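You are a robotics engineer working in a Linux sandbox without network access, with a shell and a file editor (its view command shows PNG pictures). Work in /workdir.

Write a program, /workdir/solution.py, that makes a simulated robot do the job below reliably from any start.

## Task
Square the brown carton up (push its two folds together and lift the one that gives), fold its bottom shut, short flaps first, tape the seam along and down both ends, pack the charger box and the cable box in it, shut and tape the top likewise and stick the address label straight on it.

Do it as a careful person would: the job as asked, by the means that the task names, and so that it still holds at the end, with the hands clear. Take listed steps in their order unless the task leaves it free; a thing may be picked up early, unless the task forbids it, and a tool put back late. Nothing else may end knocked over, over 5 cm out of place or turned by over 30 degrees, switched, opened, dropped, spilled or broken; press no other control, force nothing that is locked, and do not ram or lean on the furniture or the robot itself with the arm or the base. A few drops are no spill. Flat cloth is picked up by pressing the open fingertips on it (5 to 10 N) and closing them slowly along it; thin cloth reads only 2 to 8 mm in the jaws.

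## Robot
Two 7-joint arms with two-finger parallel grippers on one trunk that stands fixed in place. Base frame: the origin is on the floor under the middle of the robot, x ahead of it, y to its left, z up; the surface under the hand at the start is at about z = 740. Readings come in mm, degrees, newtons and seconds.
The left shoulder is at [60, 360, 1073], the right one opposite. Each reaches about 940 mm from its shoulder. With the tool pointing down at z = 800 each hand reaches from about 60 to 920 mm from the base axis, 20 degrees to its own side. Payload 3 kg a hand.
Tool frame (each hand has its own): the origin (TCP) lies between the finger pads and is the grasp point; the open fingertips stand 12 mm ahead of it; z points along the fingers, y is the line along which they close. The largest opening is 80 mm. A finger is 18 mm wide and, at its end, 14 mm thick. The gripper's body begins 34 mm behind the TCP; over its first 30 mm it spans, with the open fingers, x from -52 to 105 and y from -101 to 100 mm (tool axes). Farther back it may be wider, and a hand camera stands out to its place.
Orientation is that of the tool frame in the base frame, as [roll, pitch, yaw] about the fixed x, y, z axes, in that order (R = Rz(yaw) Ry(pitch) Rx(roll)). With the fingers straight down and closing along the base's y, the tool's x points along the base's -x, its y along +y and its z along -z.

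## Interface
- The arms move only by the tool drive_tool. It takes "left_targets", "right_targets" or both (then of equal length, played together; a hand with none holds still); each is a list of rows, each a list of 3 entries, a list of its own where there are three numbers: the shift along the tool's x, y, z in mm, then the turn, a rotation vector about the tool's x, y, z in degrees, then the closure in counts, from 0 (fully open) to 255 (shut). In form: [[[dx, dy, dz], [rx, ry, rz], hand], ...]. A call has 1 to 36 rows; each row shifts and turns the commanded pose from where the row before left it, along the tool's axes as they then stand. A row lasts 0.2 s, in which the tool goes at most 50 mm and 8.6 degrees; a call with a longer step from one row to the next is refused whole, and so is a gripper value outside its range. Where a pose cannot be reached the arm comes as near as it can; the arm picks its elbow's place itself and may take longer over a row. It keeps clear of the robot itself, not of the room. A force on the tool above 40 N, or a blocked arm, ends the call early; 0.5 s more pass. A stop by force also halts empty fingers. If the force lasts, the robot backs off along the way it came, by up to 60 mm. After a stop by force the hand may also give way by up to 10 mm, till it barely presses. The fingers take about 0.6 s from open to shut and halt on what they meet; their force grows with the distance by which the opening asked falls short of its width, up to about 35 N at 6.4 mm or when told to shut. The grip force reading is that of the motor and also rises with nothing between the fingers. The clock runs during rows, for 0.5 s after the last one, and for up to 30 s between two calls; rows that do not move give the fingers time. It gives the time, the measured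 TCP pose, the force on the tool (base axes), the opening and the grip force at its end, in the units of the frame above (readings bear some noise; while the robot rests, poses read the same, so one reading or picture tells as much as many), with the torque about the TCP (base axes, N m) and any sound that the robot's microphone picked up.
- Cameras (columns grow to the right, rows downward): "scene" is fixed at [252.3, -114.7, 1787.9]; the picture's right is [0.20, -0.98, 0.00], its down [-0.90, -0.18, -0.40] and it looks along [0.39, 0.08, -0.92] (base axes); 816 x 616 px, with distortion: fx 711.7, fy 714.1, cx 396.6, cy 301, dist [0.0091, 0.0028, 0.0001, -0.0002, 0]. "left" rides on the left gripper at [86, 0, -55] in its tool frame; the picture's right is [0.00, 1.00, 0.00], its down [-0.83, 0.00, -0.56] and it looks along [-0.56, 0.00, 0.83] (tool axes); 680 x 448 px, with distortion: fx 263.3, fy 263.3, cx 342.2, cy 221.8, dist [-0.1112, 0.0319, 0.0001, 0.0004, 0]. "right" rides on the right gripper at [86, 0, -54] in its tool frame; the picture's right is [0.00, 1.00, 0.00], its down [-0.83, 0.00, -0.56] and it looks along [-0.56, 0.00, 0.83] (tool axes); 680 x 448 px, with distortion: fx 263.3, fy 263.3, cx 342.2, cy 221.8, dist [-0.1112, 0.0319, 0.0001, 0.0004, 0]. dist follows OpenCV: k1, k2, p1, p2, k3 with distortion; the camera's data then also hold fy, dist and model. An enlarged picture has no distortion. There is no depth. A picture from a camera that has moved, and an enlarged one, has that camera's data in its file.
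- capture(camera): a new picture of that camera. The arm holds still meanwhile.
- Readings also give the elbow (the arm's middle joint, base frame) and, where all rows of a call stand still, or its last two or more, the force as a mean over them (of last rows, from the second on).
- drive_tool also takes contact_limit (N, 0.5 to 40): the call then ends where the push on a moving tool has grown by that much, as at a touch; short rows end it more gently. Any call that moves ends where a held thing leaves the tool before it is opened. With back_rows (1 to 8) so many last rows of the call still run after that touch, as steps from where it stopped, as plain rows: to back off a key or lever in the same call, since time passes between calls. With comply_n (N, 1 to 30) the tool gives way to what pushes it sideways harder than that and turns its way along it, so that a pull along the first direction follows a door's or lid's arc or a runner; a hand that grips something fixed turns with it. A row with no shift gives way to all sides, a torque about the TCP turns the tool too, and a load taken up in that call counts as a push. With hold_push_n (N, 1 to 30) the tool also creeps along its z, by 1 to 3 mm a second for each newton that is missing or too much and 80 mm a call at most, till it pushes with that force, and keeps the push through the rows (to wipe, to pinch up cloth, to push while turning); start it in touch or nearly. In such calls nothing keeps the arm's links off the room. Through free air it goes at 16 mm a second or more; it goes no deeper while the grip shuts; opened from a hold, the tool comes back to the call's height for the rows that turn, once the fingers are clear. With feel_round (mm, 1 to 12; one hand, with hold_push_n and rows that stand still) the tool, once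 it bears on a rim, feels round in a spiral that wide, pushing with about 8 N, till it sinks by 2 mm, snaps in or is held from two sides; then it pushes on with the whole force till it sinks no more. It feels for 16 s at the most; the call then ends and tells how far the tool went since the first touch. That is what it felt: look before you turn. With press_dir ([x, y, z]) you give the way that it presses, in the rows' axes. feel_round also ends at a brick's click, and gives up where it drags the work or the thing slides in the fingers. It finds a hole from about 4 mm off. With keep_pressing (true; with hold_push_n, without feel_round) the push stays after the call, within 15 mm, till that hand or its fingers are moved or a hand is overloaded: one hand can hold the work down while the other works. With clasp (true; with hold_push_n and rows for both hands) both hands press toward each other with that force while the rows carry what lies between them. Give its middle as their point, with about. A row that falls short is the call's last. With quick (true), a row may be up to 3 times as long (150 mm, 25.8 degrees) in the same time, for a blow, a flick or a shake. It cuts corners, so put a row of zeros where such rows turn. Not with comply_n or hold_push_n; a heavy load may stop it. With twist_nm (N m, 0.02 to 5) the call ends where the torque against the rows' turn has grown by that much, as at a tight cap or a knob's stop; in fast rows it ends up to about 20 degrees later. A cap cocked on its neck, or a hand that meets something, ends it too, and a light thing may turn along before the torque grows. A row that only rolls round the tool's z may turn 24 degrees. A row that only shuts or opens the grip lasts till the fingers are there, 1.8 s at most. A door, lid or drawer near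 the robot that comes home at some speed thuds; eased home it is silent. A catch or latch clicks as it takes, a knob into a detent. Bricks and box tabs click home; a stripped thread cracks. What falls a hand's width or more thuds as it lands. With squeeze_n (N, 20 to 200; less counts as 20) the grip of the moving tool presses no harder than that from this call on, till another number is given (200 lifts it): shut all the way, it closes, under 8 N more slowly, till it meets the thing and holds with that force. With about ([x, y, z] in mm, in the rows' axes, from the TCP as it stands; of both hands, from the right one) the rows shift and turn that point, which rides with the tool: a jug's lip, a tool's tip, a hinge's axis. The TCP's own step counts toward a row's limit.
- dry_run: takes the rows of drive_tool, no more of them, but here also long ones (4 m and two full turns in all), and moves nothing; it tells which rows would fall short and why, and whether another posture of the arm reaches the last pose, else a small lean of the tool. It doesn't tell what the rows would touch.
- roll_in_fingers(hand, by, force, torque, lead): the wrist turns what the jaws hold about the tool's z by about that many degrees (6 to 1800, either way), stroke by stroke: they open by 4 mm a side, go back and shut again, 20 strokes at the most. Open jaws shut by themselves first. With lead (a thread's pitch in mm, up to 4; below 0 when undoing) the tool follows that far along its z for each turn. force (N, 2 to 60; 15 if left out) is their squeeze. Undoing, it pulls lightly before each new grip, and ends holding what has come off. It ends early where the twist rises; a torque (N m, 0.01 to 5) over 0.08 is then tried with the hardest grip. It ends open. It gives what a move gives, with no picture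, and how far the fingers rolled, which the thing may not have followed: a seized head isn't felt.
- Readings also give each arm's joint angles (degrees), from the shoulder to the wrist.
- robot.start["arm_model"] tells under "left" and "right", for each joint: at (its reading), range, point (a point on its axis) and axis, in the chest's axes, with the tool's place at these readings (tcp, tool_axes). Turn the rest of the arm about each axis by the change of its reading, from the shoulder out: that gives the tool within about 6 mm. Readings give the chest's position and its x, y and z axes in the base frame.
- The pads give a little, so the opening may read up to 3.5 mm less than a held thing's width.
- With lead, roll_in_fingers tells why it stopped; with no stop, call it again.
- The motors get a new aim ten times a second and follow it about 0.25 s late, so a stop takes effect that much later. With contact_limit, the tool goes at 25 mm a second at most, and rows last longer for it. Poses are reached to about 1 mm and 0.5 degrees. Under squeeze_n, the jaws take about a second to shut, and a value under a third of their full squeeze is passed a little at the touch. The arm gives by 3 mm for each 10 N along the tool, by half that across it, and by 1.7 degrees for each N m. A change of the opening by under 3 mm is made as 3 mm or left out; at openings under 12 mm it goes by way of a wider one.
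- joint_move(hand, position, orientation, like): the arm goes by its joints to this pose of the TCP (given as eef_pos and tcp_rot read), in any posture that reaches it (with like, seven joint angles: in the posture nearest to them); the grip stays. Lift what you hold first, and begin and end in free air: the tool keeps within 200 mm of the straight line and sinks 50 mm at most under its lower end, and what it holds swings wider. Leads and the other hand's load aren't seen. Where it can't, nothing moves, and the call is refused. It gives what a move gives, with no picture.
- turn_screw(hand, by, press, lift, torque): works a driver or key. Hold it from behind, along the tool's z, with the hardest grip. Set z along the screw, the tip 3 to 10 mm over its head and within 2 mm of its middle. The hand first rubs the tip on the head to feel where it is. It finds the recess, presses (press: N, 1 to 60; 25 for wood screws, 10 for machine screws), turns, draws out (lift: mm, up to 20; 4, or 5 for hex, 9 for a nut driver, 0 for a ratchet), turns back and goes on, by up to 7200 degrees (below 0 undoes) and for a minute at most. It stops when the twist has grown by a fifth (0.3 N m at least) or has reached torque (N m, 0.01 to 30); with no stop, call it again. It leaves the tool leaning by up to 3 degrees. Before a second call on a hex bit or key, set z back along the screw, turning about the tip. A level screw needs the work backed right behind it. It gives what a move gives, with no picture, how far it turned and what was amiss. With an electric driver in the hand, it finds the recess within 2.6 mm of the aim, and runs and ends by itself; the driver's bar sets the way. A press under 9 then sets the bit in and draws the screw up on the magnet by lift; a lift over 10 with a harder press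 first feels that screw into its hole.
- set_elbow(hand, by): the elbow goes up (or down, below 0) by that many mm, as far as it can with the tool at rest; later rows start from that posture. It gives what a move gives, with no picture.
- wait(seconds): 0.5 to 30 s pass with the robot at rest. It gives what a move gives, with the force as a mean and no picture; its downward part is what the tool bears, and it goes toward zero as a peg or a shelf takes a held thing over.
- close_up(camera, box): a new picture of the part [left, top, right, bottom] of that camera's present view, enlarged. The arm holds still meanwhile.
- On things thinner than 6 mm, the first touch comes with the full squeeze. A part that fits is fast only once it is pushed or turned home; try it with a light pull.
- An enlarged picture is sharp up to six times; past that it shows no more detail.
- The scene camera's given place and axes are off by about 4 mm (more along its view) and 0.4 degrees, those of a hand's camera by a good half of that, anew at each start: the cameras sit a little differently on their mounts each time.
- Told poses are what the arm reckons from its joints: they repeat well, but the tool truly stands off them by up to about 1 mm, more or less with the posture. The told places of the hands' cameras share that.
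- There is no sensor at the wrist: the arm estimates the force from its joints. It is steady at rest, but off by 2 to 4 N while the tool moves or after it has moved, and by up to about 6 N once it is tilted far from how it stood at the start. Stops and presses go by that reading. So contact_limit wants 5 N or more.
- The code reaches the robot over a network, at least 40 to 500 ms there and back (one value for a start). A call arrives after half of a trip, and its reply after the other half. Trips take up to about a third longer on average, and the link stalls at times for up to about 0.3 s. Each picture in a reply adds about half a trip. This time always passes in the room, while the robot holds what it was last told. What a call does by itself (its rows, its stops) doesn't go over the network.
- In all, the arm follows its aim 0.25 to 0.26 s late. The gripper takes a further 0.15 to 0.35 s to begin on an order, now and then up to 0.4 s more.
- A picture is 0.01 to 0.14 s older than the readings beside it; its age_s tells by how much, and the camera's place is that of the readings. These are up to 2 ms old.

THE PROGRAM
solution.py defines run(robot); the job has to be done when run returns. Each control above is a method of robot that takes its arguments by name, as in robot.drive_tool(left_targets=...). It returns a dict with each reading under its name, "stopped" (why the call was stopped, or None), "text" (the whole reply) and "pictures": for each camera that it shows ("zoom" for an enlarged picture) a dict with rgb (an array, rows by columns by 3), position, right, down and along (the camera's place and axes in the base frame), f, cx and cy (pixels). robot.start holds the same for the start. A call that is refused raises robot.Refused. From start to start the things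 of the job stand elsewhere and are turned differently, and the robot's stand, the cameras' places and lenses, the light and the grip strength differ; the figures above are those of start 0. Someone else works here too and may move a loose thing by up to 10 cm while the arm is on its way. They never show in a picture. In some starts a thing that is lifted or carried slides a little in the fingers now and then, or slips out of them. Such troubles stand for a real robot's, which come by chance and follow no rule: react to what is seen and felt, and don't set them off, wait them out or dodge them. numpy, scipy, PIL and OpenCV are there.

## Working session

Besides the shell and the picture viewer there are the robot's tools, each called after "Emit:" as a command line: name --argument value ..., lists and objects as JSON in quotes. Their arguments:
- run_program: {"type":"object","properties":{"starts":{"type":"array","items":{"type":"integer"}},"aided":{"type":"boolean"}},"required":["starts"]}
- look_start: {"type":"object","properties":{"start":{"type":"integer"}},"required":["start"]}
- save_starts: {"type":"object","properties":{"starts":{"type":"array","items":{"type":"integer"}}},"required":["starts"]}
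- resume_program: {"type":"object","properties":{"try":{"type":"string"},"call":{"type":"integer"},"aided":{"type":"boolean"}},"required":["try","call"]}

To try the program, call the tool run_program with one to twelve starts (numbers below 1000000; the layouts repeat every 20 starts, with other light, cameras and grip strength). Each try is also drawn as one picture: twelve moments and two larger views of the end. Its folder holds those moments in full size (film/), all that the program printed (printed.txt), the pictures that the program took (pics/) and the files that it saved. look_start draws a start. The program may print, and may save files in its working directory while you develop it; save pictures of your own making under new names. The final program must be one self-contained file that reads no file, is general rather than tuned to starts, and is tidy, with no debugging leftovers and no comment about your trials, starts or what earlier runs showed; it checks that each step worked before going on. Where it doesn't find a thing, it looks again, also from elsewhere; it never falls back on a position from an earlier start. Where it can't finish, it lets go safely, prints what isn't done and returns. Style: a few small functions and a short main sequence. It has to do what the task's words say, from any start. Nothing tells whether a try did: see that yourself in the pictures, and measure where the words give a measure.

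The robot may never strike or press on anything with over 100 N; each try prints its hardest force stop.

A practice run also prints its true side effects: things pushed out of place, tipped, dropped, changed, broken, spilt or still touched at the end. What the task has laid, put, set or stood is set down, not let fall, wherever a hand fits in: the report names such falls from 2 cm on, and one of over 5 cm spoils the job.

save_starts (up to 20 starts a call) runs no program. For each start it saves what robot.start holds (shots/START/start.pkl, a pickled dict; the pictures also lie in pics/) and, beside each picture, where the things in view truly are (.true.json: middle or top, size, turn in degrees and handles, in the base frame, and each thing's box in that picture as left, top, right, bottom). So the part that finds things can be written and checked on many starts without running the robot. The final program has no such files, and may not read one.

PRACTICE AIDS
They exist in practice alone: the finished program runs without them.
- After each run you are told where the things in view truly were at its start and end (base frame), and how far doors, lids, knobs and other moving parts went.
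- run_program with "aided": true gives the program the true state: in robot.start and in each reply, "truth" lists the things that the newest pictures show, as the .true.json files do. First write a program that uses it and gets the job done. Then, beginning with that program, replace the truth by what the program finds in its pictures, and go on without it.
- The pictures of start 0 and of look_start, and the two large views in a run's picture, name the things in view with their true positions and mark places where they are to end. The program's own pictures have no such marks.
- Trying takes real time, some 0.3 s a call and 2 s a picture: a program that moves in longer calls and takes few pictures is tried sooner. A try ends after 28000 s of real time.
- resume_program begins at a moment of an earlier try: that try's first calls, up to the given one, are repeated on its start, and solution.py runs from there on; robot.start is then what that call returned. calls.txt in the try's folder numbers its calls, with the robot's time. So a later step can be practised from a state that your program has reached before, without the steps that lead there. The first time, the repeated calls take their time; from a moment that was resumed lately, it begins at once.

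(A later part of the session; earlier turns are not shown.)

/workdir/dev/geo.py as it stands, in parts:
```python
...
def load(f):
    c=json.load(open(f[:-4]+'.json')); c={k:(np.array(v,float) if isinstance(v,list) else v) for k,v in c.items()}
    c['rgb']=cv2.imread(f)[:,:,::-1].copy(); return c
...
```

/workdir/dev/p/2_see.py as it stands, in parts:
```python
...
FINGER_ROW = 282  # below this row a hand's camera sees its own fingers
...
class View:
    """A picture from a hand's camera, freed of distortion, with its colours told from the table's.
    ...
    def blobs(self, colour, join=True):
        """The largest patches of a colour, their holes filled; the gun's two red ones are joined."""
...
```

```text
truly, at the start (base frame, mm): brown carton middle [509.0, -193.0, 742.0], turned 154.0 degrees; charger box middle [702.0, -45.0, 758.0], turned 81.0 degrees; brown carton inside top [528.0, -153.0, 813.0], turned 154.0 degrees; cable box middle [649.0, 147.0, 753.0], turned -76.0 degrees; address label middle [798.0, 146.0, 815.0], turned -70.0 degrees; brown carton left top flap middle [500.0, -280.0, 748.0], turned to 0.0 degrees (shut 90.0, open 0.0); brown carton front top flap middle [471.0, -271.0, 742.0], turned to 0.0 degrees (shut 90.0, open 0.0); brown carton left wall middle [536.0, -206.0, 748.0], turned to 2.0 degrees (shut 90.0, open 0.0); brown carton back top flap middle [345.0, -211.0, 751.0], turned to 0.0 degrees (shut 90.0, open 0.0); label feeder middle [823.0, 154.0, 777.0], turned -70.0 degrees; brown carton back wall middle [382.0, -133.0, 751.0], turned to 178.0 degrees (shut 90.0, open 0.0); brown carton right top flap middle [320.0, -194.0, 744.0], turned to -0.0 degrees (shut 90.0, open 0.0); brown carton left bottom flap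 middle [571.0, -132.0, 748.0], turned to 0.0 degrees (shut 90.0, open 0.0); brown carton front bottom flap middle [546.0, -115.0, 742.0], turned to 0.0 degrees (shut 90.0, open 0.0); brown carton back bottom flap middle [420.0, -55.0, 751.0], turned to 0.0 degrees (shut 90.0, open 0.0); red tape gun middle [634.0, -572.0, 769.0], turned 10.0 degrees
truly, at the end (base frame, mm): brown carton middle [495.0, -58.0, 792.0], turned -2.0 degrees; address label middle [493.0, -109.0, 845.0], turned -93.0 degrees; brown carton back top flap middle [493.0, -166.0, 843.0], turned to 90.4 degrees (shut 90.0, open 0.0); brown carton back wall middle [491.0, -201.0, 792.0], turned to 91.0 degrees (shut 90.0, open 0.0); brown carton left top flap middle [427.0, -126.0, 838.0], turned to 92.3 degrees (shut 90.0, open 0.0); brown carton right top flap middle [559.0, -133.0, 838.0], turned to 91.5 degrees (shut 90.0, open 0.0); brown carton front top flap middle [494.0, -93.0, 843.0], turned to 90.5 degrees (shut 90.0, open 0.0); brown carton left wall middle [392.0, -125.0, 792.0], turned to 89.0 degrees (shut 90.0, open 0.0); brown carton back bottom flap middle [493.0, -166.0, 742.0], turned to 90.0 degrees (shut 90.0, open 0.0); brown carton right wall middle [595.0, -134.0, 792.0], turned to 89.0 degrees (shut 90.0, open 0.0)
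truly, parts that move: brown carton left top flap turns from 90 (shut) to 0 (open) degrees: 0 at the start, -25.1 to 157.4 on the way, 92.3 at the end; brown carton front top flap turns from 90 (shut) to 0 (open) degrees: 0 at the start, -63.1 to 90.7 on the way, 90.5 at the end; brown carton left wall turns from 90 (shut) to 0 (open) degrees: 2 at the start, 2 to 135 on the way, 89 at the end; brown carton back top flap turns from 90 (shut) to 0 (open) degrees: 0 at the start, -50 to 90.9 on the way, 90.4 at the end; brown carton back wall turns from 90 (shut) to 0 (open) degrees: 178 at the start, 45 to 178 on the way, 91 at the end; brown carton right top flap turns from 90 (shut) to 0 (open) degrees: -0 at the start, -24.9 to 153 on the way, 91.5 at the end; brown carton left bottom flap turns from 90 (shut) to 0 (open) degrees: 0 at the start, 0 to 156.4 on the way, 89.7 at the end; brown carton front bottom flap turns from 90 (shut) to 0 (open) degrees: 0 at the start, -61.1 to 90.5 on the way, 90 at the end
park_box: the cable box had to be drawn nearer first
park_box: the charger box had to be drawn nearer first
DONE

start 427: the program ran to its end; ended at 1018 s after 440 calls; force stops 0; side effects: none; picture: runs/074_start427/film.png
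truly, at the start (base frame, mm): brown carton middle [620.0, -263.0, 742.0], turned -101.0 degrees; charger box middle [544.0, -63.0, 758.0], turned 44.0 degrees; brown carton inside top [576.0, -255.0, 813.0], turned -101.0 degrees; cable box middle [656.0, 88.0, 753.0], turned 119.0 degrees; address label middle [804.0, 49.0, 815.0], turned -93.0 degrees; brown carton back bottom flap middle [508.0, -383.0, 751.0], turned to 0.0 degrees (shut 90.0, open 0.0); brown carton back wall middle [592.0, -400.0, 751.0], turned to 178.0 degrees (shut 90.0, open 0.0); brown carton right bottom flap middle [506.0, -414.0, 744.0], turned to -0.0 degrees (shut 90.0, open 0.0); brown carton right wall middle [587.0, -430.0, 744.0], turned to 2.0 degrees (shut 90.0, open 0.0); brown carton back top flap middle [677.0, -417.0, 751.0], turned to 0.0 degrees (shut 90.0, open 0.0); brown carton right top flap middle [667.0, -446.0, 744.0], turned to -0.0 degrees (shut 90.0, open 0.0); brown carton front bottom flap middle [535.0, -246.0, 742.0], turned to 0.0 degrees (shut 90.0, open 0.0); brown carton left bottom flap middle [545.0, -218.0, 748.0], turned to 0.0 degrees (shut 90.0, open 0.0); brown carton left wall middle [626.0, -234.0, 748.0], turned to 2.0 degrees (shut 90.0, open 0.0); label feeder middle [830.0, 47.0, 777.0], turned -93.0 degrees; brown carton front top flap middle [705.0, -280.0, 742.0], turned to 0.0 degrees (shut 90.0, open 0.0)
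truly, at the end (base frame, mm): brown carton middle [497.0, -57.0, 792.0], turned -5.0 degrees; address label middle [504.0, -108.0, 845.0], turned -95.0 degrees; brown carton back top flap middle [491.0, -164.0, 843.0], turned to 90.3 degrees (shut 90.0, open 0.0); brown carton back wall middle [488.0, -200.0, 792.0], turned to 91.5 degrees (shut 90.0, open 0.0); brown carton left top flap middle [427.0, -121.0, 839.0], turned to 90.3 degrees (shut 90.0, open 0.0); brown carton right top flap middle [558.0, -135.0, 839.0], turned to 90.0 degrees (shut 90.0, open 0.0); brown carton front top flap middle [494.0, -92.0, 843.0], turned to 90.3 degrees (shut 90.0, open 0.0); brown carton left wall middle [391.0, -119.0, 792.0], turned to 88.5 degrees (shut 90.0, open 0.0); brown carton right wall middle [594.0, -138.0, 792.0], turned to 88.5 degrees (shut 90.0, open 0.0); brown carton back bottom flap middle [491.0, -164.0, 742.0], turned to 90.0 degrees (shut 90.0, open 0.0)
truly, parts that move: brown carton back bottom flap turns from 90 (shut) to 0 (open) degrees: 0 at the start, -55.7 to 90.7 on the way, 90 at the end; brown carton back wall turns from 90 (shut) to 0 (open) degrees: 178 at the start, 45 to 178 on the way, 91.5 at the end; brown carton right bottom flap turns from 90 (shut) to 0 (open) degrees: -0 at the start, -0 to 154 on the way, 89.7 at the end; brown carton right wall turns from 90 (shut) to 0 (open) degrees: 2 at the start, 2 to 135 on the way, 88.5 at the end; brown carton back top flap turns from 90 (shut) to 0 (open) degrees: 0 at the start, -51.6 to 90.6 on the way, 90.3 at the end; brown carton right top flap turns from 90 (shut) to 0 (open) degrees: -0 at the start, -24.6 to 150.8 on the way, 90 at the end; brown carton front bottom flap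 turns from 90 (shut) to 0 (open) degrees: 0 at the start, -63.7 to 90.5 on the way, 90 at the end; brown carton left bottom flap turns from 90 (shut) to 0 (open) degrees: 0 at the start, 0 to 154.6 on the way, 89.7 at the end
park_box: the cable box had to be drawn nearer first
DONE

start 429: the program ran to its end; ended at 1012 s after 441 calls; force stops 0; side effects: none; picture: runs/074_start429/film.png
truly, at the start (base frame, mm): brown carton middle [564.0, -154.0, 742.0], turned -123.0 degrees; charger box middle [603.0, 125.0, 758.0], turned 133.0 degrees; brown carton inside top [527.0, -130.0, 813.0], turned -123.0 degrees; cable box middle [490.0, 240.0, 753.0], turned -102.0 degrees; address label middle [748.0, 83.0, 815.0], turned -93.0 degrees; brown carton back wall middle [489.0, -271.0, 751.0], turned to 178.0 degrees (shut 90.0, open 0.0); brown carton back bottom flap middle [416.0, -225.0, 751.0], turned to 0.0 degrees (shut 90.0, open 0.0); brown carton right wall middle [473.0, -297.0, 744.0], turned to 2.0 degrees (shut 90.0, open 0.0); brown carton right bottom flap middle [403.0, -252.0, 744.0], turned to -0.0 degrees (shut 90.0, open 0.0); brown carton back top flap middle [562.0, -318.0, 751.0], turned to 0.0 degrees (shut 90.0, open 0.0); brown carton left wall middle [581.0, -128.0, 748.0], turned to 2.0 degrees (shut 90.0, open 0.0); brown carton front bottom flap middle [492.0, -107.0, 742.0], turned to 0.0 degrees (shut 90.0, open 0.0); brown carton left bottom flap middle [511.0, -84.0, 748.0], turned to 0.0 degrees (shut 90.0, open 0.0); brown carton right top flap middle [542.0, -341.0, 744.0], turned to -0.0 degrees (shut 90.0, open 0.0); brown carton front top flap middle [637.0, -200.0, 742.0], turned to 0.0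 degrees (shut 90.0, open 0.0); brown carton left top flap middle [650.0, -173.0, 748.0], turned to 0.0 degrees (shut 90.0, open 0.0)
truly, at the end (base frame, mm): brown carton middle [487.0, -60.0, 792.0], turned -1.0 degrees; address label middle [500.0, -109.0, 845.0], turned -91.0 degrees; brown carton back top flap middle [490.0, -168.0, 843.0], turned to 90.1 degrees (shut 90.0, open 0.0); brown carton left top flap middle [422.0, -129.0, 839.0], turned to 89.9 degrees (shut 90.0, open 0.0); brown carton back wall middle [490.0, -204.0, 792.0], turned to 92.3 degrees (shut 90.0, open 0.0); brown carton right top flap middle [555.0, -134.0, 839.0], turned to 89.9 degrees (shut 90.0, open 0.0); brown carton front top flap middle [487.0, -96.0, 843.0], turned to 90.3 degrees (shut 90.0, open 0.0); brown carton left wall middle [387.0, -130.0, 792.0], turned to 87.7 degrees (shut 90.0, open 0.0); brown carton right wall middle [590.0, -134.0, 792.0], turned to 87.7 degrees (shut 90.0, open 0.0); red tape gun middle [675.0, -465.0, 769.0], turned 15.0 degrees
truly, parts that move: brown carton back wall turns from 90 (shut) to 0 (open) degrees: 178 at the start, 45.1 to 178 on the way, 92.3 at the end; brown carton back bottom flap turns from 90 (shut) to 0 (open) degrees: 0 at the start, -55.7 to 90.4 on the way, 90 at the end; brown carton right wall turns from 90 (shut) to 0 (open) degrees: 2 at the start, 2 to 134.9 on the way, 87.7 at the end; brown carton right bottom flap turns from 90 (shut) to 0 (open) degrees: -0 at the start, -0 to 154.3 on the way, 89.7 at the end; brown carton back top flap turns from 90 (shut) to 0 (open) degrees: 0 at the start, -51.5 to 90.4 on the way, 90.1 at the end; brown carton left wall turns from 90 (shut) to 0 (open) degrees: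 2 at the start, 2 to 134.9 on the way, 87.7 at the end; brown carton front bottom flap turns from 90 (shut) to 0 (open) degrees: 0 at the start, -64.8 to 90.3 on the way, 90 at the end; brown carton left bottom flap turns from 90 (shut) to 0 (open) degrees: 0 at the start, 0 to 153.5 on the way, 89.7 at the end
park_box: the charger box had to be drawn nearer first
DONE

start 431: the program ran to its end; ended at 1098 s after 474 calls; force stops 0; side effects: none; picture: runs/074_start431/film.png
truly, at the start (base frame, mm): brown carton middle [664.0, -197.0, 742.0], turned -103.0 degrees; charger box middle [524.0, 29.0, 758.0], turned -130.0 degrees; brown carton inside top [621.0, -187.0, 813.0], turned -103.0 degrees; cable box middle [668.0, -18.0, 753.0], turned 81.0 degrees; address label middle [700.0, 161.0, 815.0], turned -116.0 degrees; label feeder middle [723.0, 149.0, 777.0], turned -116.0 degrees; brown carton back bottom flap middle [548.0, -313.0, 751.0], turned to 0.0 degrees (shut 90.0, open 0.0); brown carton right bottom flap middle [545.0, -344.0, 744.0], turned to -0.0 degrees (shut 90.0, open 0.0); brown carton back wall middle [632.0, -333.0, 751.0], turned to 178.0 degrees (shut 90.0, open 0.0); brown carton front bottom flap middle [580.0, -177.0, 742.0], turned to 0.0 degrees (shut 90.0, open 0.0); brown carton right wall middle [625.0, -363.0, 744.0], turned to 2.0 degrees (shut 90.0, open 0.0); brown carton left bottom flap middle [591.0, -149.0, 748.0], turned to 0.0 degrees (shut 90.0, open 0.0); brown carton left wall middle [671.0, -168.0, 748.0], turned to 2.0 degrees (shut 90.0, open 0.0); brown carton back top flap middle [716.0, -353.0, 751.0], turned to 0.0 degrees (shut 90.0, open 0.0); brown carton right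 top flap middle [705.0, -382.0, 744.0], turned to -0.0 degrees (shut 90.0, open 0.0); brown carton front top flap middle [748.0, -217.0, 742.0], turned to 0.0 degrees (shut 90.0, open 0.0)
truly, at the end (base frame, mm): brown carton middle [492.0, -62.0, 792.0], turned -2.0 degrees; address label middle [503.0, -112.0, 845.0], turned -91.0 degrees; brown carton back top flap middle [493.0, -170.0, 843.0], turned to 90.2 degrees (shut 90.0, open 0.0); brown carton left top flap middle [426.0, -131.0, 839.0], turned to 90.0 degrees (shut 90.0, open 0.0); brown carton back wall middle [492.0, -206.0, 792.0], turned to 91.7 degrees (shut 90.0, open 0.0); brown carton right top flap middle [558.0, -137.0, 839.0], turned to 90.0 degrees (shut 90.0, open 0.0); brown carton front top flap middle [491.0, -98.0, 843.0], turned to 90.3 degrees (shut 90.0, open 0.0); brown carton left wall middle [390.0, -131.0, 792.0], turned to 88.3 degrees (shut 90.0, open 0.0); brown carton back bottom flap middle [493.0, -170.0, 742.0], turned to 90.0 degrees (shut 90.0, open 0.0); brown carton right wall middle [594.0, -137.0, 792.0], turned to 88.3 degrees (shut 90.0, open 0.0)
truly, parts that move: brown carton back bottom flap turns from 90 (shut) to 0 (open) degrees: 0 at the start, -59.7 to 90.6 on the way, 90 at the end; brown carton right bottom flap turns from 90 (shut) to 0 (open) degrees: -0 at the start, -0 to 158.1 on the way, 89.7 at the end; brown carton back wall turns from 90 (shut) to 0 (open) degrees: 178 at the start, 45 to 178 on the way, 91.7 at the end; brown carton front bottom flap turns from 90 (shut) to 0 (open) degrees: 0 at the start, -60.1 to 90.4 on the way, 90 at the end; brown carton right wall turns from 90 (shut) to 0 (open) degrees: 2 at the start, 2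 to 135 on the way, 88.3 at the end; brown carton left bottom flap turns from 90 (shut) to 0 (open) degrees: 0 at the start, 0 to 151.8 on the way, 89.7 at the end; brown carton left wall turns from 90 (shut) to 0 (open) degrees: 2 at the start, 2 to 135 on the way, 88.3 at the end; brown carton back top flap turns from 90 (shut) to 0 (open) degrees: 0 at the start, -57.7 to 90.6 on the way, 90.2 at the end
park_box: the cable box had to be drawn nearer first
shut_and_tape: the "gun" thing is no longer where it was
DONE

start 434: the program ran to its end; ended at 479 s after 294 calls; force stops 0; side effects: none; picture: runs/074_start434/film.png
truly, at the start (base frame, mm): brown carton middle [644.0, -129.0, 742.0], turned -120.0 degrees; charger box middle [671.0, 65.0, 758.0], turned -154.0 degrees; brown carton inside top [605.0, -106.0, 813.0], turned -120.0 degrees; cable box middle [504.0, 129.0, 753.0], turned 124.0 degrees; address label middle [808.0, 164.0, 815.0], turned -121.0 degrees; brown carton back wall middle [573.0, -250.0, 751.0], turned to 178.0 degrees (shut 90.0, open 0.0); brown carton right wall middle [558.0, -276.0, 744.0], turned to 2.0 degrees (shut 90.0, open 0.0); brown carton back top flap middle [648.0, -293.0, 751.0], turned to 0.0 degrees (shut 90.0, open 0.0); brown carton back bottom flap middle [499.0, -206.0, 751.0], turned to 0.0 degrees (shut 90.0, open 0.0); brown carton right top flap middle [629.0, -317.0, 744.0], turned to -0.0 degrees (shut 90.0, open 0.0); brown carton right bottom flap middle [487.0, -234.0, 744.0], turned to -0.0 degrees (shut 90.0, open 0.0); brown carton left wall middle [659.0, -103.0, 748.0], turned to 2.0 degrees (shut 90.0, open 0.0); brown carton front top flap middle [718.0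, -172.0, 742.0], turned to 0.0 degrees (shut 90.0, open 0.0); brown carton front bottom flap middle [569.0, -85.0, 742.0], turned to 0.0 degrees (shut 90.0, open 0.0); brown carton left top flap middle [730.0, -144.0, 748.0], turned to 0.0 degrees (shut 90.0, open 0.0); brown carton left bottom flap middle [588.0, -61.0, 748.0], turned to 0.0 degrees (shut 90.0, open 0.0)
truly, at the end (base frame, mm): brown carton middle [644.0, -129.0, 742.0], turned -120.0 degrees; charger box middle [604.0, 105.0, 758.0], turned -155.0 degrees; brown carton inside top [605.0, -106.0, 813.0], turned -120.0 degrees; cable box middle [425.0, 245.0, 753.0], turned 90.0 degrees; address label middle [808.0, 164.0, 815.0], turned -121.0 degrees; brown carton right bottom flap middle [487.0, -234.0, 744.0], turned to -0.0 degrees (shut 90.0, open 0.0); brown carton right wall middle [558.0, -276.0, 744.0], turned to 2.0 degrees (shut 90.0, open 0.0); brown carton back bottom flap middle [499.0, -206.0, 751.0], turned to 0.0 degrees (shut 90.0, open 0.0); brown carton back wall middle [573.0, -250.0, 751.0], turned to 178.0 degrees (shut 90.0, open 0.0); brown carton right top flap middle [629.0, -317.0, 744.0], turned to -0.0 degrees (shut 90.0, open 0.0); brown carton back top flap middle [648.0, -293.0, 751.0], turned to 0.0 degrees (shut 90.0, open 0.0)
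truly, parts that move: brown carton back wall turns from 90 (shut) to 0 (open) degrees: 178 at the start, 178 to 178 on the way, 178 at the end; brown carton right wall turns from 90 (shut) to 0 (open) degrees: 2 at the start, 2 to 2 on the way, 2 at the end; brown carton back top flap turns from 90 (shut) to 0 (open) degrees: 0 at the start, 0 to 0 on the way, 0 at the end; brown carton back bottom flap turns from 90 (shut) to 0 (open) degrees: 0 at the start, 0 to 0 on the way, 0 at the end; brown carton right top flap turns from 90 (shut) to 0 (open) degrees: -0 at the start, -0 to -0 on the way, -0 at the end; brown carton right bottom flap turns from 90 (shut) to 0 (open) degrees: -0 at the start, -0 to -0 on the way, -0 at the end; brown carton left wall turns from 90 (shut) to 0 (open) degrees: 2 at the start, 2 to 2 on the way, 2 at the end; brown carton front top flap turns from 90 (shut) to 0 (open) degrees: 0 at the start, 0 to 0 on the way, 0 at the end
park_box: the charger box had to be drawn nearer first
park_box: nothing of the kind "charger" is to be seen
park_box: nothing of the kind "charger" is to be seen
park_box: nothing of the kind "charger" is to be seen
park_box: nothing of the kind "charger" is to be seen
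park_box: nothing of the kind "charger" is to be seen
park_box: nothing of the kind "charger" is to be seen
park_box: nothing of the kind "charger" is to be seen
park_box: nothing of the kind "charger" is to be seen
GAVE UP moving the other box out of the way

start 437: the program ran to its end; ended at 1245 s after 500 calls; force stops 0; side effects: none; picture: runs/074_start437/film.png
truly, at the start (base frame, mm): charger box middle [745.0, 94.0, 758.0], turned -85.0 degrees; brown carton inside top [735.0, -93.0, 813.0], turned 153.0 degrees; cable box middle [757.0, 239.0, 753.0], turned 6.0 degrees; address label middle [860.0, 173.0, 815.0], turned -113.0 degrees; brown carton back top flap middle [550.0, -144.0, 751.0], turned to 0.0 degrees (shut 90.0, open 0.0); brown carton front top flap middle [674.0, -209.0, 742.0], turned to 0.0 degrees (shut 90.0, open 0.0); brown carton left top flap middle [703.0, -219.0, 748.0], turned to 0.0 degrees (shut 90.0, open 0.0); brown carton right top flap middle [525.0, -127.0, 744.0], turned to -0.0 degrees (shut 90.0, open 0.0); red tape gun middle [692.0, -442.0, 769.0], turned 16.0 degrees; brown carton back wall middle [590.0, -68.0, 751.0], turned to 178.0 degrees (shut 90.0, open 0.0); brown carton left wall middle [741.0, -146.0, 748.0], turned to 2.0 degrees (shut 90.0, open 0.0); brown carton right bottom flap middle [601.0, 19.0, 744.0], turned to -0.0 degrees (shut 90.0, open 0.0); brown carton right wall middle [563.0, -54.0, 744.0], turned to 2.0 degrees (shut 90.0, open 0.0); brown carton back bottom flap middle [630.0, 9.0, 751.0], turned to 0.0 degrees (shut 90.0, open 0.0); brown carton left bottom flap middle [779.0, -73.0, 748.0], turned to 0.0 degrees (shut 90.0, open 0.0); brown carton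 front bottom flap middle [754.0, -56.0, 742.0], turned to 0.0 degrees (shut 90.0, open 0.0)
truly, at the end (base frame, mm): brown carton middle [490.0, -57.0, 792.0], turned -2.0 degrees; address label middle [506.0, -109.0, 845.0], turned -92.0 degrees; brown carton back top flap middle [491.0, -165.0, 843.0], turned to 90.2 degrees (shut 90.0, open 0.0); brown carton back wall middle [490.0, -201.0, 792.0], turned to 92.3 degrees (shut 90.0, open 0.0); brown carton left top flap middle [424.0, -125.0, 839.0], turned to 90.0 degrees (shut 90.0, open 0.0); brown carton right top flap middle [556.0, -133.0, 839.0], turned to 90.0 degrees (shut 90.0, open 0.0); brown carton front top flap middle [489.0, -93.0, 843.0], turned to 90.3 degrees (shut 90.0, open 0.0); brown carton left wall middle [388.0, -125.0, 792.0], turned to 87.7 degrees (shut 90.0, open 0.0); brown carton right wall middle [592.0, -133.0, 792.0], turned to 87.7 degrees (shut 90.0, open 0.0)
truly, parts that move: brown carton back top flap turns from 90 (shut) to 0 (open) degrees: 0 at the start, -53.1 to 90.4 on the way, 90.2 at the end; brown carton front top flap turns from 90 (shut) to 0 (open) degrees: 0 at the start, -57.5 to 90.4 on the way, 90.3 at the end; brown carton left top flap turns from 90 (shut) to 0 (open) degrees: 0 at the start, -25.7 to 154.8 on the way, 90 at the end; brown carton right top flap turns from 90 (shut) to 0 (open) degrees: -0 at the start, -25.3 to 152.5 on the way, 90 at the end; brown carton back wall turns from 90 (shut) to 0 (open) degrees: 178 at the start, 45 to 178 on the way, 92.3 at the end; brown carton left wall turns from 90 (shut) to 0 (open) degrees: 2 at the start, 2 to 135 on the way, 87.7 at the end; brown carton right bottom flap turns from 90 (shut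) to 0 (open) degrees: -0 at the start, -0 to 153.7 on the way, 89.9 at the end; brown carton right wall turns from 90 (shut) to 0 (open) degrees: 2 at the start, 2 to 135 on the way, 87.7 at the end
park_box: the cable box had to be drawn nearer first
park_box: the charger box had to be drawn nearer first
pack_box: stopped in row 4 (left hand): the held thing left the tool; the commanded pose is now the measured one
DONE
```

```bash
cd /workdir/dev; grep -E "^(@|HITCH|==|PULL)" ../runs/074_start434/log.txt | cut -c1-120 | head -34; for s in 416 422 423 431; do echo "--- $s"; grep -B7 -A1 -m1 -E "HITCH.*(force|stick|gun\")" ../runs/074_start$s/log.txt | sed -E 's/ T\[[^]]*\]//g' | cut -c1-220; done
```

```text
== 0 finding the things @0
== 1 moving one box out of the way @4
@6 t12 l charger 670,67,-62,0 iou 0.87
@8 t15 l cable 503,129,35,0 iou 0.90
@10 t18 l cable 504,130,35,0 iou 0.97
@24 t38 l cable 425,246,-180,0 iou 0.95
== 2 moving the other box out of the way @25
@27 t42 l charger 670,67,-62,0 iou 0.86
@29 t45 l cable 422,246,-0,0 iou 0.98
@31 t48 l charger 670,67,-63,0 iou 0.97
PULL charger 670.3885738887525 66.6682507237193
HITCH ['park_box:711', 'pick_box:1466', 'pull_box:687'] the charger box had to be drawn nearer first
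@46 t70 l charger 603,106,-64,0 iou 0.87
@48 t72 l cable 422,246,-0,0 iou 0.98
@50 t76 l charger NONE
@52 t79 l charger 602,108,-65,0 iou 0.88
@54 t82 l charger NONE
@56 t86 l charger 606,105,-65,0 iou 0.95
@58 t90 l charger NONE
@60 t93 l charger 602,107,-63,0 iou 0.88
@62 t98 l charger NONE
@64 t102 l charger 603,105,-64,0 iou 0.95
@66 t106 l charger NONE
@68 t109 l charger 603,106,-65,0 iou 0.93
@70 t112 l charger NONE
HITCH ['park_box:702', 'locate:545'] nothing of the kind "charger" is to be seen
@78 t122 l charger 602,107,-64,0 iou 0.85
@80 t125 l cable 422,246,0,0 iou 0.97
@82 t128 l charger NONE
@84 t132 l charger 602,108,-65,0 iou 0.88
@86 t135 l charger NONE
@88 t139 l charger 606,105,-66,0 iou 0.95
@90 t142 l charger NONE
@92 t146 l charger 603,107,-63,0 iou 0.87
--- 416
#174 t394 bear_down:617 L[564,-37,927] F[-1,0,18] o0.0 g35 q[-2,29,35,115,64,41,-125]
#175 t395 bear_down:617 L[565,-36,927] F[-3,-1,23] o0.0 g35 q[-2,29,35,115,64,41,-125]
  bear left -> 5.07
#176 t398 lay_tape:1232 L[565,-36,927] F[-3,-1,22] o0.0 g35 q[-3,29,35,115,64,41,-125] R[258,11,1019] F[3,-2,-4] o21.9 g27 q[14,-28,42,174,152,74,-27]
#177 t401 lay_tape:1233 L[565,-36,926] F[-1,-2,20] o0.0 g34 q[-2,29,35,115,64,41,-125] R[272,10,988] F[-3,-1,-4] o25.1 g29 q[6,-17,44,172,148,78,-46] heard: rip, rip
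#178 t404 lay_tape:1234 L[565,-36,926] F[-2,-1,21] o0.0 g35 q[-2,29,35,115,64,41,-125] R[332,0,1032] F[2,-2,-4] o24.7 g27 q[5,-19,34,166,136,75,-7] heard: snap
#179 t407 lay_tape:1235 L[567,-38,927] F[1,-1,3] o0.0 g35 q[-3,29,35,115,65,40,-125] R[466,-289,1014] F[3,-4,6] o25.8 g4 q[-21,3,0,148,80,97,12] heard: thud stopped in row 13 (right hand): the force on the tool passed it
HITCH ['shut_and_tape:1252', 'lay_tape:1235', 'roll:1205'] stopped in row 13 (right hand): the force on the tool passed its limit at 49 N (the readings are from after the stop); the commanded pose is now the measured one
#181 t411 back_off:278 R[461,-311,1022] F[2,-2,-3] o23.2 g24 q[-23,2,-2,148,77,99,14]
--- 422
#11 t20 slide_under:624 L[648,63,889] F[-1,0,1] o0.0 g19 q[24,29,3,110,-11,33,51]
#12 t21 slide_under:625 L[648,63,823] F[-1,0,0] o0.0 g20 q[25,36,2,109,-12,27,52]
#13 t23 slide_under:627 L[648,62,780] F[-2,0,5] o0.0 g20 q[26,41,1,107,-13,23,53]
#14 t24 bear_down:617 L[648,62,780] F[-4,1,8] o0.0 g19 q[26,41,1,107,-13,23,53]
#15 t25 bear_down:617 L[648,62,780] F[-4,1,12] o0.0 g20 q[26,41,1,107,-13,23,53]
  bear left -> 4.45
#16 t27 slide_under:629 L[612,67,780] F[-1,0,1] o0.0 g20 q[28,37,0,115,-14,19,55] stopped in row 5 (left hand): the force on the tool passed its limit at 40 N (the readings are from after the stop); the commanded pose is
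HITCH ['park_box:711', 'pick_box:1466', 'pull_box:686'] stopped in row 5 (left hand): the force on the tool passed its limit at 40 N (the readings are from after the stop); the commanded pose is now the measured one
#18 t29 back_off:278 R[430,-380,1130] F[-1,-1,-1] o80.0 g0 q[-2,-34,-1,143,0,71,-3]
--- 423
#354 t836 grip_gun:1046 R[548,-637,766] F[0,0,1] o22.0 g28 q[-21,34,-8,123,11,24,-33]
#357 t840 raise_gun:1071 R[502,-425,766] F[-1,1,-3] o22.0 g29 q[-1,23,-6,145,10,12,-15]
#358 t844 raise_gun:1073 R[547,-522,898] F[0,1,-4] o22.0 g28 q[-37,44,6,88,30,109,-38]
  sag -> -0.96
  bear left -> 0.0
#360 t851 lay_tape:1214 L[469,-33,858] F[-1,-3,19] o0.0 g28 q[-12,33,49,129,80,27,-143] R[765,-66,953] F[-1,0,-2] o22.0 g29 q[-6,50,21,85,89,69,68]
#361 t855 lay_tape:1217 L[468,-33,858] F[-2,-3,20] o0.0 g28 q[-12,33,49,129,80,27,-144] R[744,-65,987] F[7,-1,-3] o25.1 g36 q[-8,44,22,92,91,68,78]
HITCH ['shut_and_tape:1252', 'lay_tape:1219'] the tape does not stick
#363 t858 back_off:278 R[738,-88,1019] F[0,-1,-2] o22.0 g29 q[-10,39,22,96,90,70,82]
--- 431
#376 t882 lay_tape:1236 L[582,129,1011] F[1,1,-1] o0.0 g28 q[-22,12,33,123,59,61,-123] R[495,-328,973] F[-4,1,1] o21.9 g30 q[-31,15,7,138,74,96,6]
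#377 t885 lower_gun:1078 R[548,-525,908] F[-2,2,-4] o21.9 g30 q[-36,44,5,88,31,110,-37]
#378 t889 lower_gun:1079 R[505,-428,779] F[-5,-2,20] o21.9 g30 q[-2,21,-5,146,9,12,-15]
#379 t892 return_gun:1087 R[651,-631,779] F[-5,2,19] o21.9 g29 q[-18,42,-7,103,9,34,-24]
#380 t896 return_gun:1088 R[651,-632,780] F[-1,-2,0] o69.7 g0 q[-18,42,-7,104,9,34,-24]
#381 t898 return_gun:1089 R[648,-632,917] F[-1,-2,0] o69.7 g0 q[-16,27,-10,105,5,48,-21]
?382 confirm return_gun gun 2469 5988 ratio 0.41
HITCH ['shut_and_tape:1253', 'lower_gun:1081', 'return_gun:1090'] the "gun" thing is no longer where it was
#384 t902 back_off:276 L[582,129,1012] F[1,-1,0] o20.0 g0 q[-21,12,33,123,59,61,-123]
```

```bash
cd /workdir/dev; cat > t42.py <<'EOF'
from vtest import *
ims=[]
for f in sys.argv[2:]:
    r,n=f.split(':'); d=pickle.load(open(f'/workdir/runs/{r}/look_{int(n):03d}.pkl','rb')); v=View(d['pic'],d['offset'])
    im=cv2.undistort(d['pic']['rgb'],v.lens,d['pic']['dist'])[:FINGER_ROW,:,::-1].copy(); raw=im.copy()
    col=sys.argv[1]
    im[v.masks[col]]=im[v.masks[col]]*0.5+np.array([0,100,0])
    for i,b in enumerate(v.blobs(col)):
        cs=cv2.findContours(b,cv2.RETR_EXTERNAL,cv2.CHAIN_APPROX_SIMPLE)[0]; cv2.drawContours(im,cs,-1,(255,0,255),1)
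    ims+=[cv2.resize(x[60:250,240:440],None,fx=3,fy=3,interpolation=cv2.INTER_NEAREST) for x in (raw,im)]
    print(v.tone)
cv2.imwrite('/workdir/pics/m.png',np.vstack([np.hstack(ims[i:i+2]) for i in range(0,len(ims),2)]))
EOF
python t42.py blue 074_start434:50 074_start434:31
```

```text
[np.float32(-0.22619939), np.float32(0.24667573), np.float32(4.9569635)]
[np.float32(-0.22271037), np.float32(0.24285316), np.float32(5.0566306)]
```

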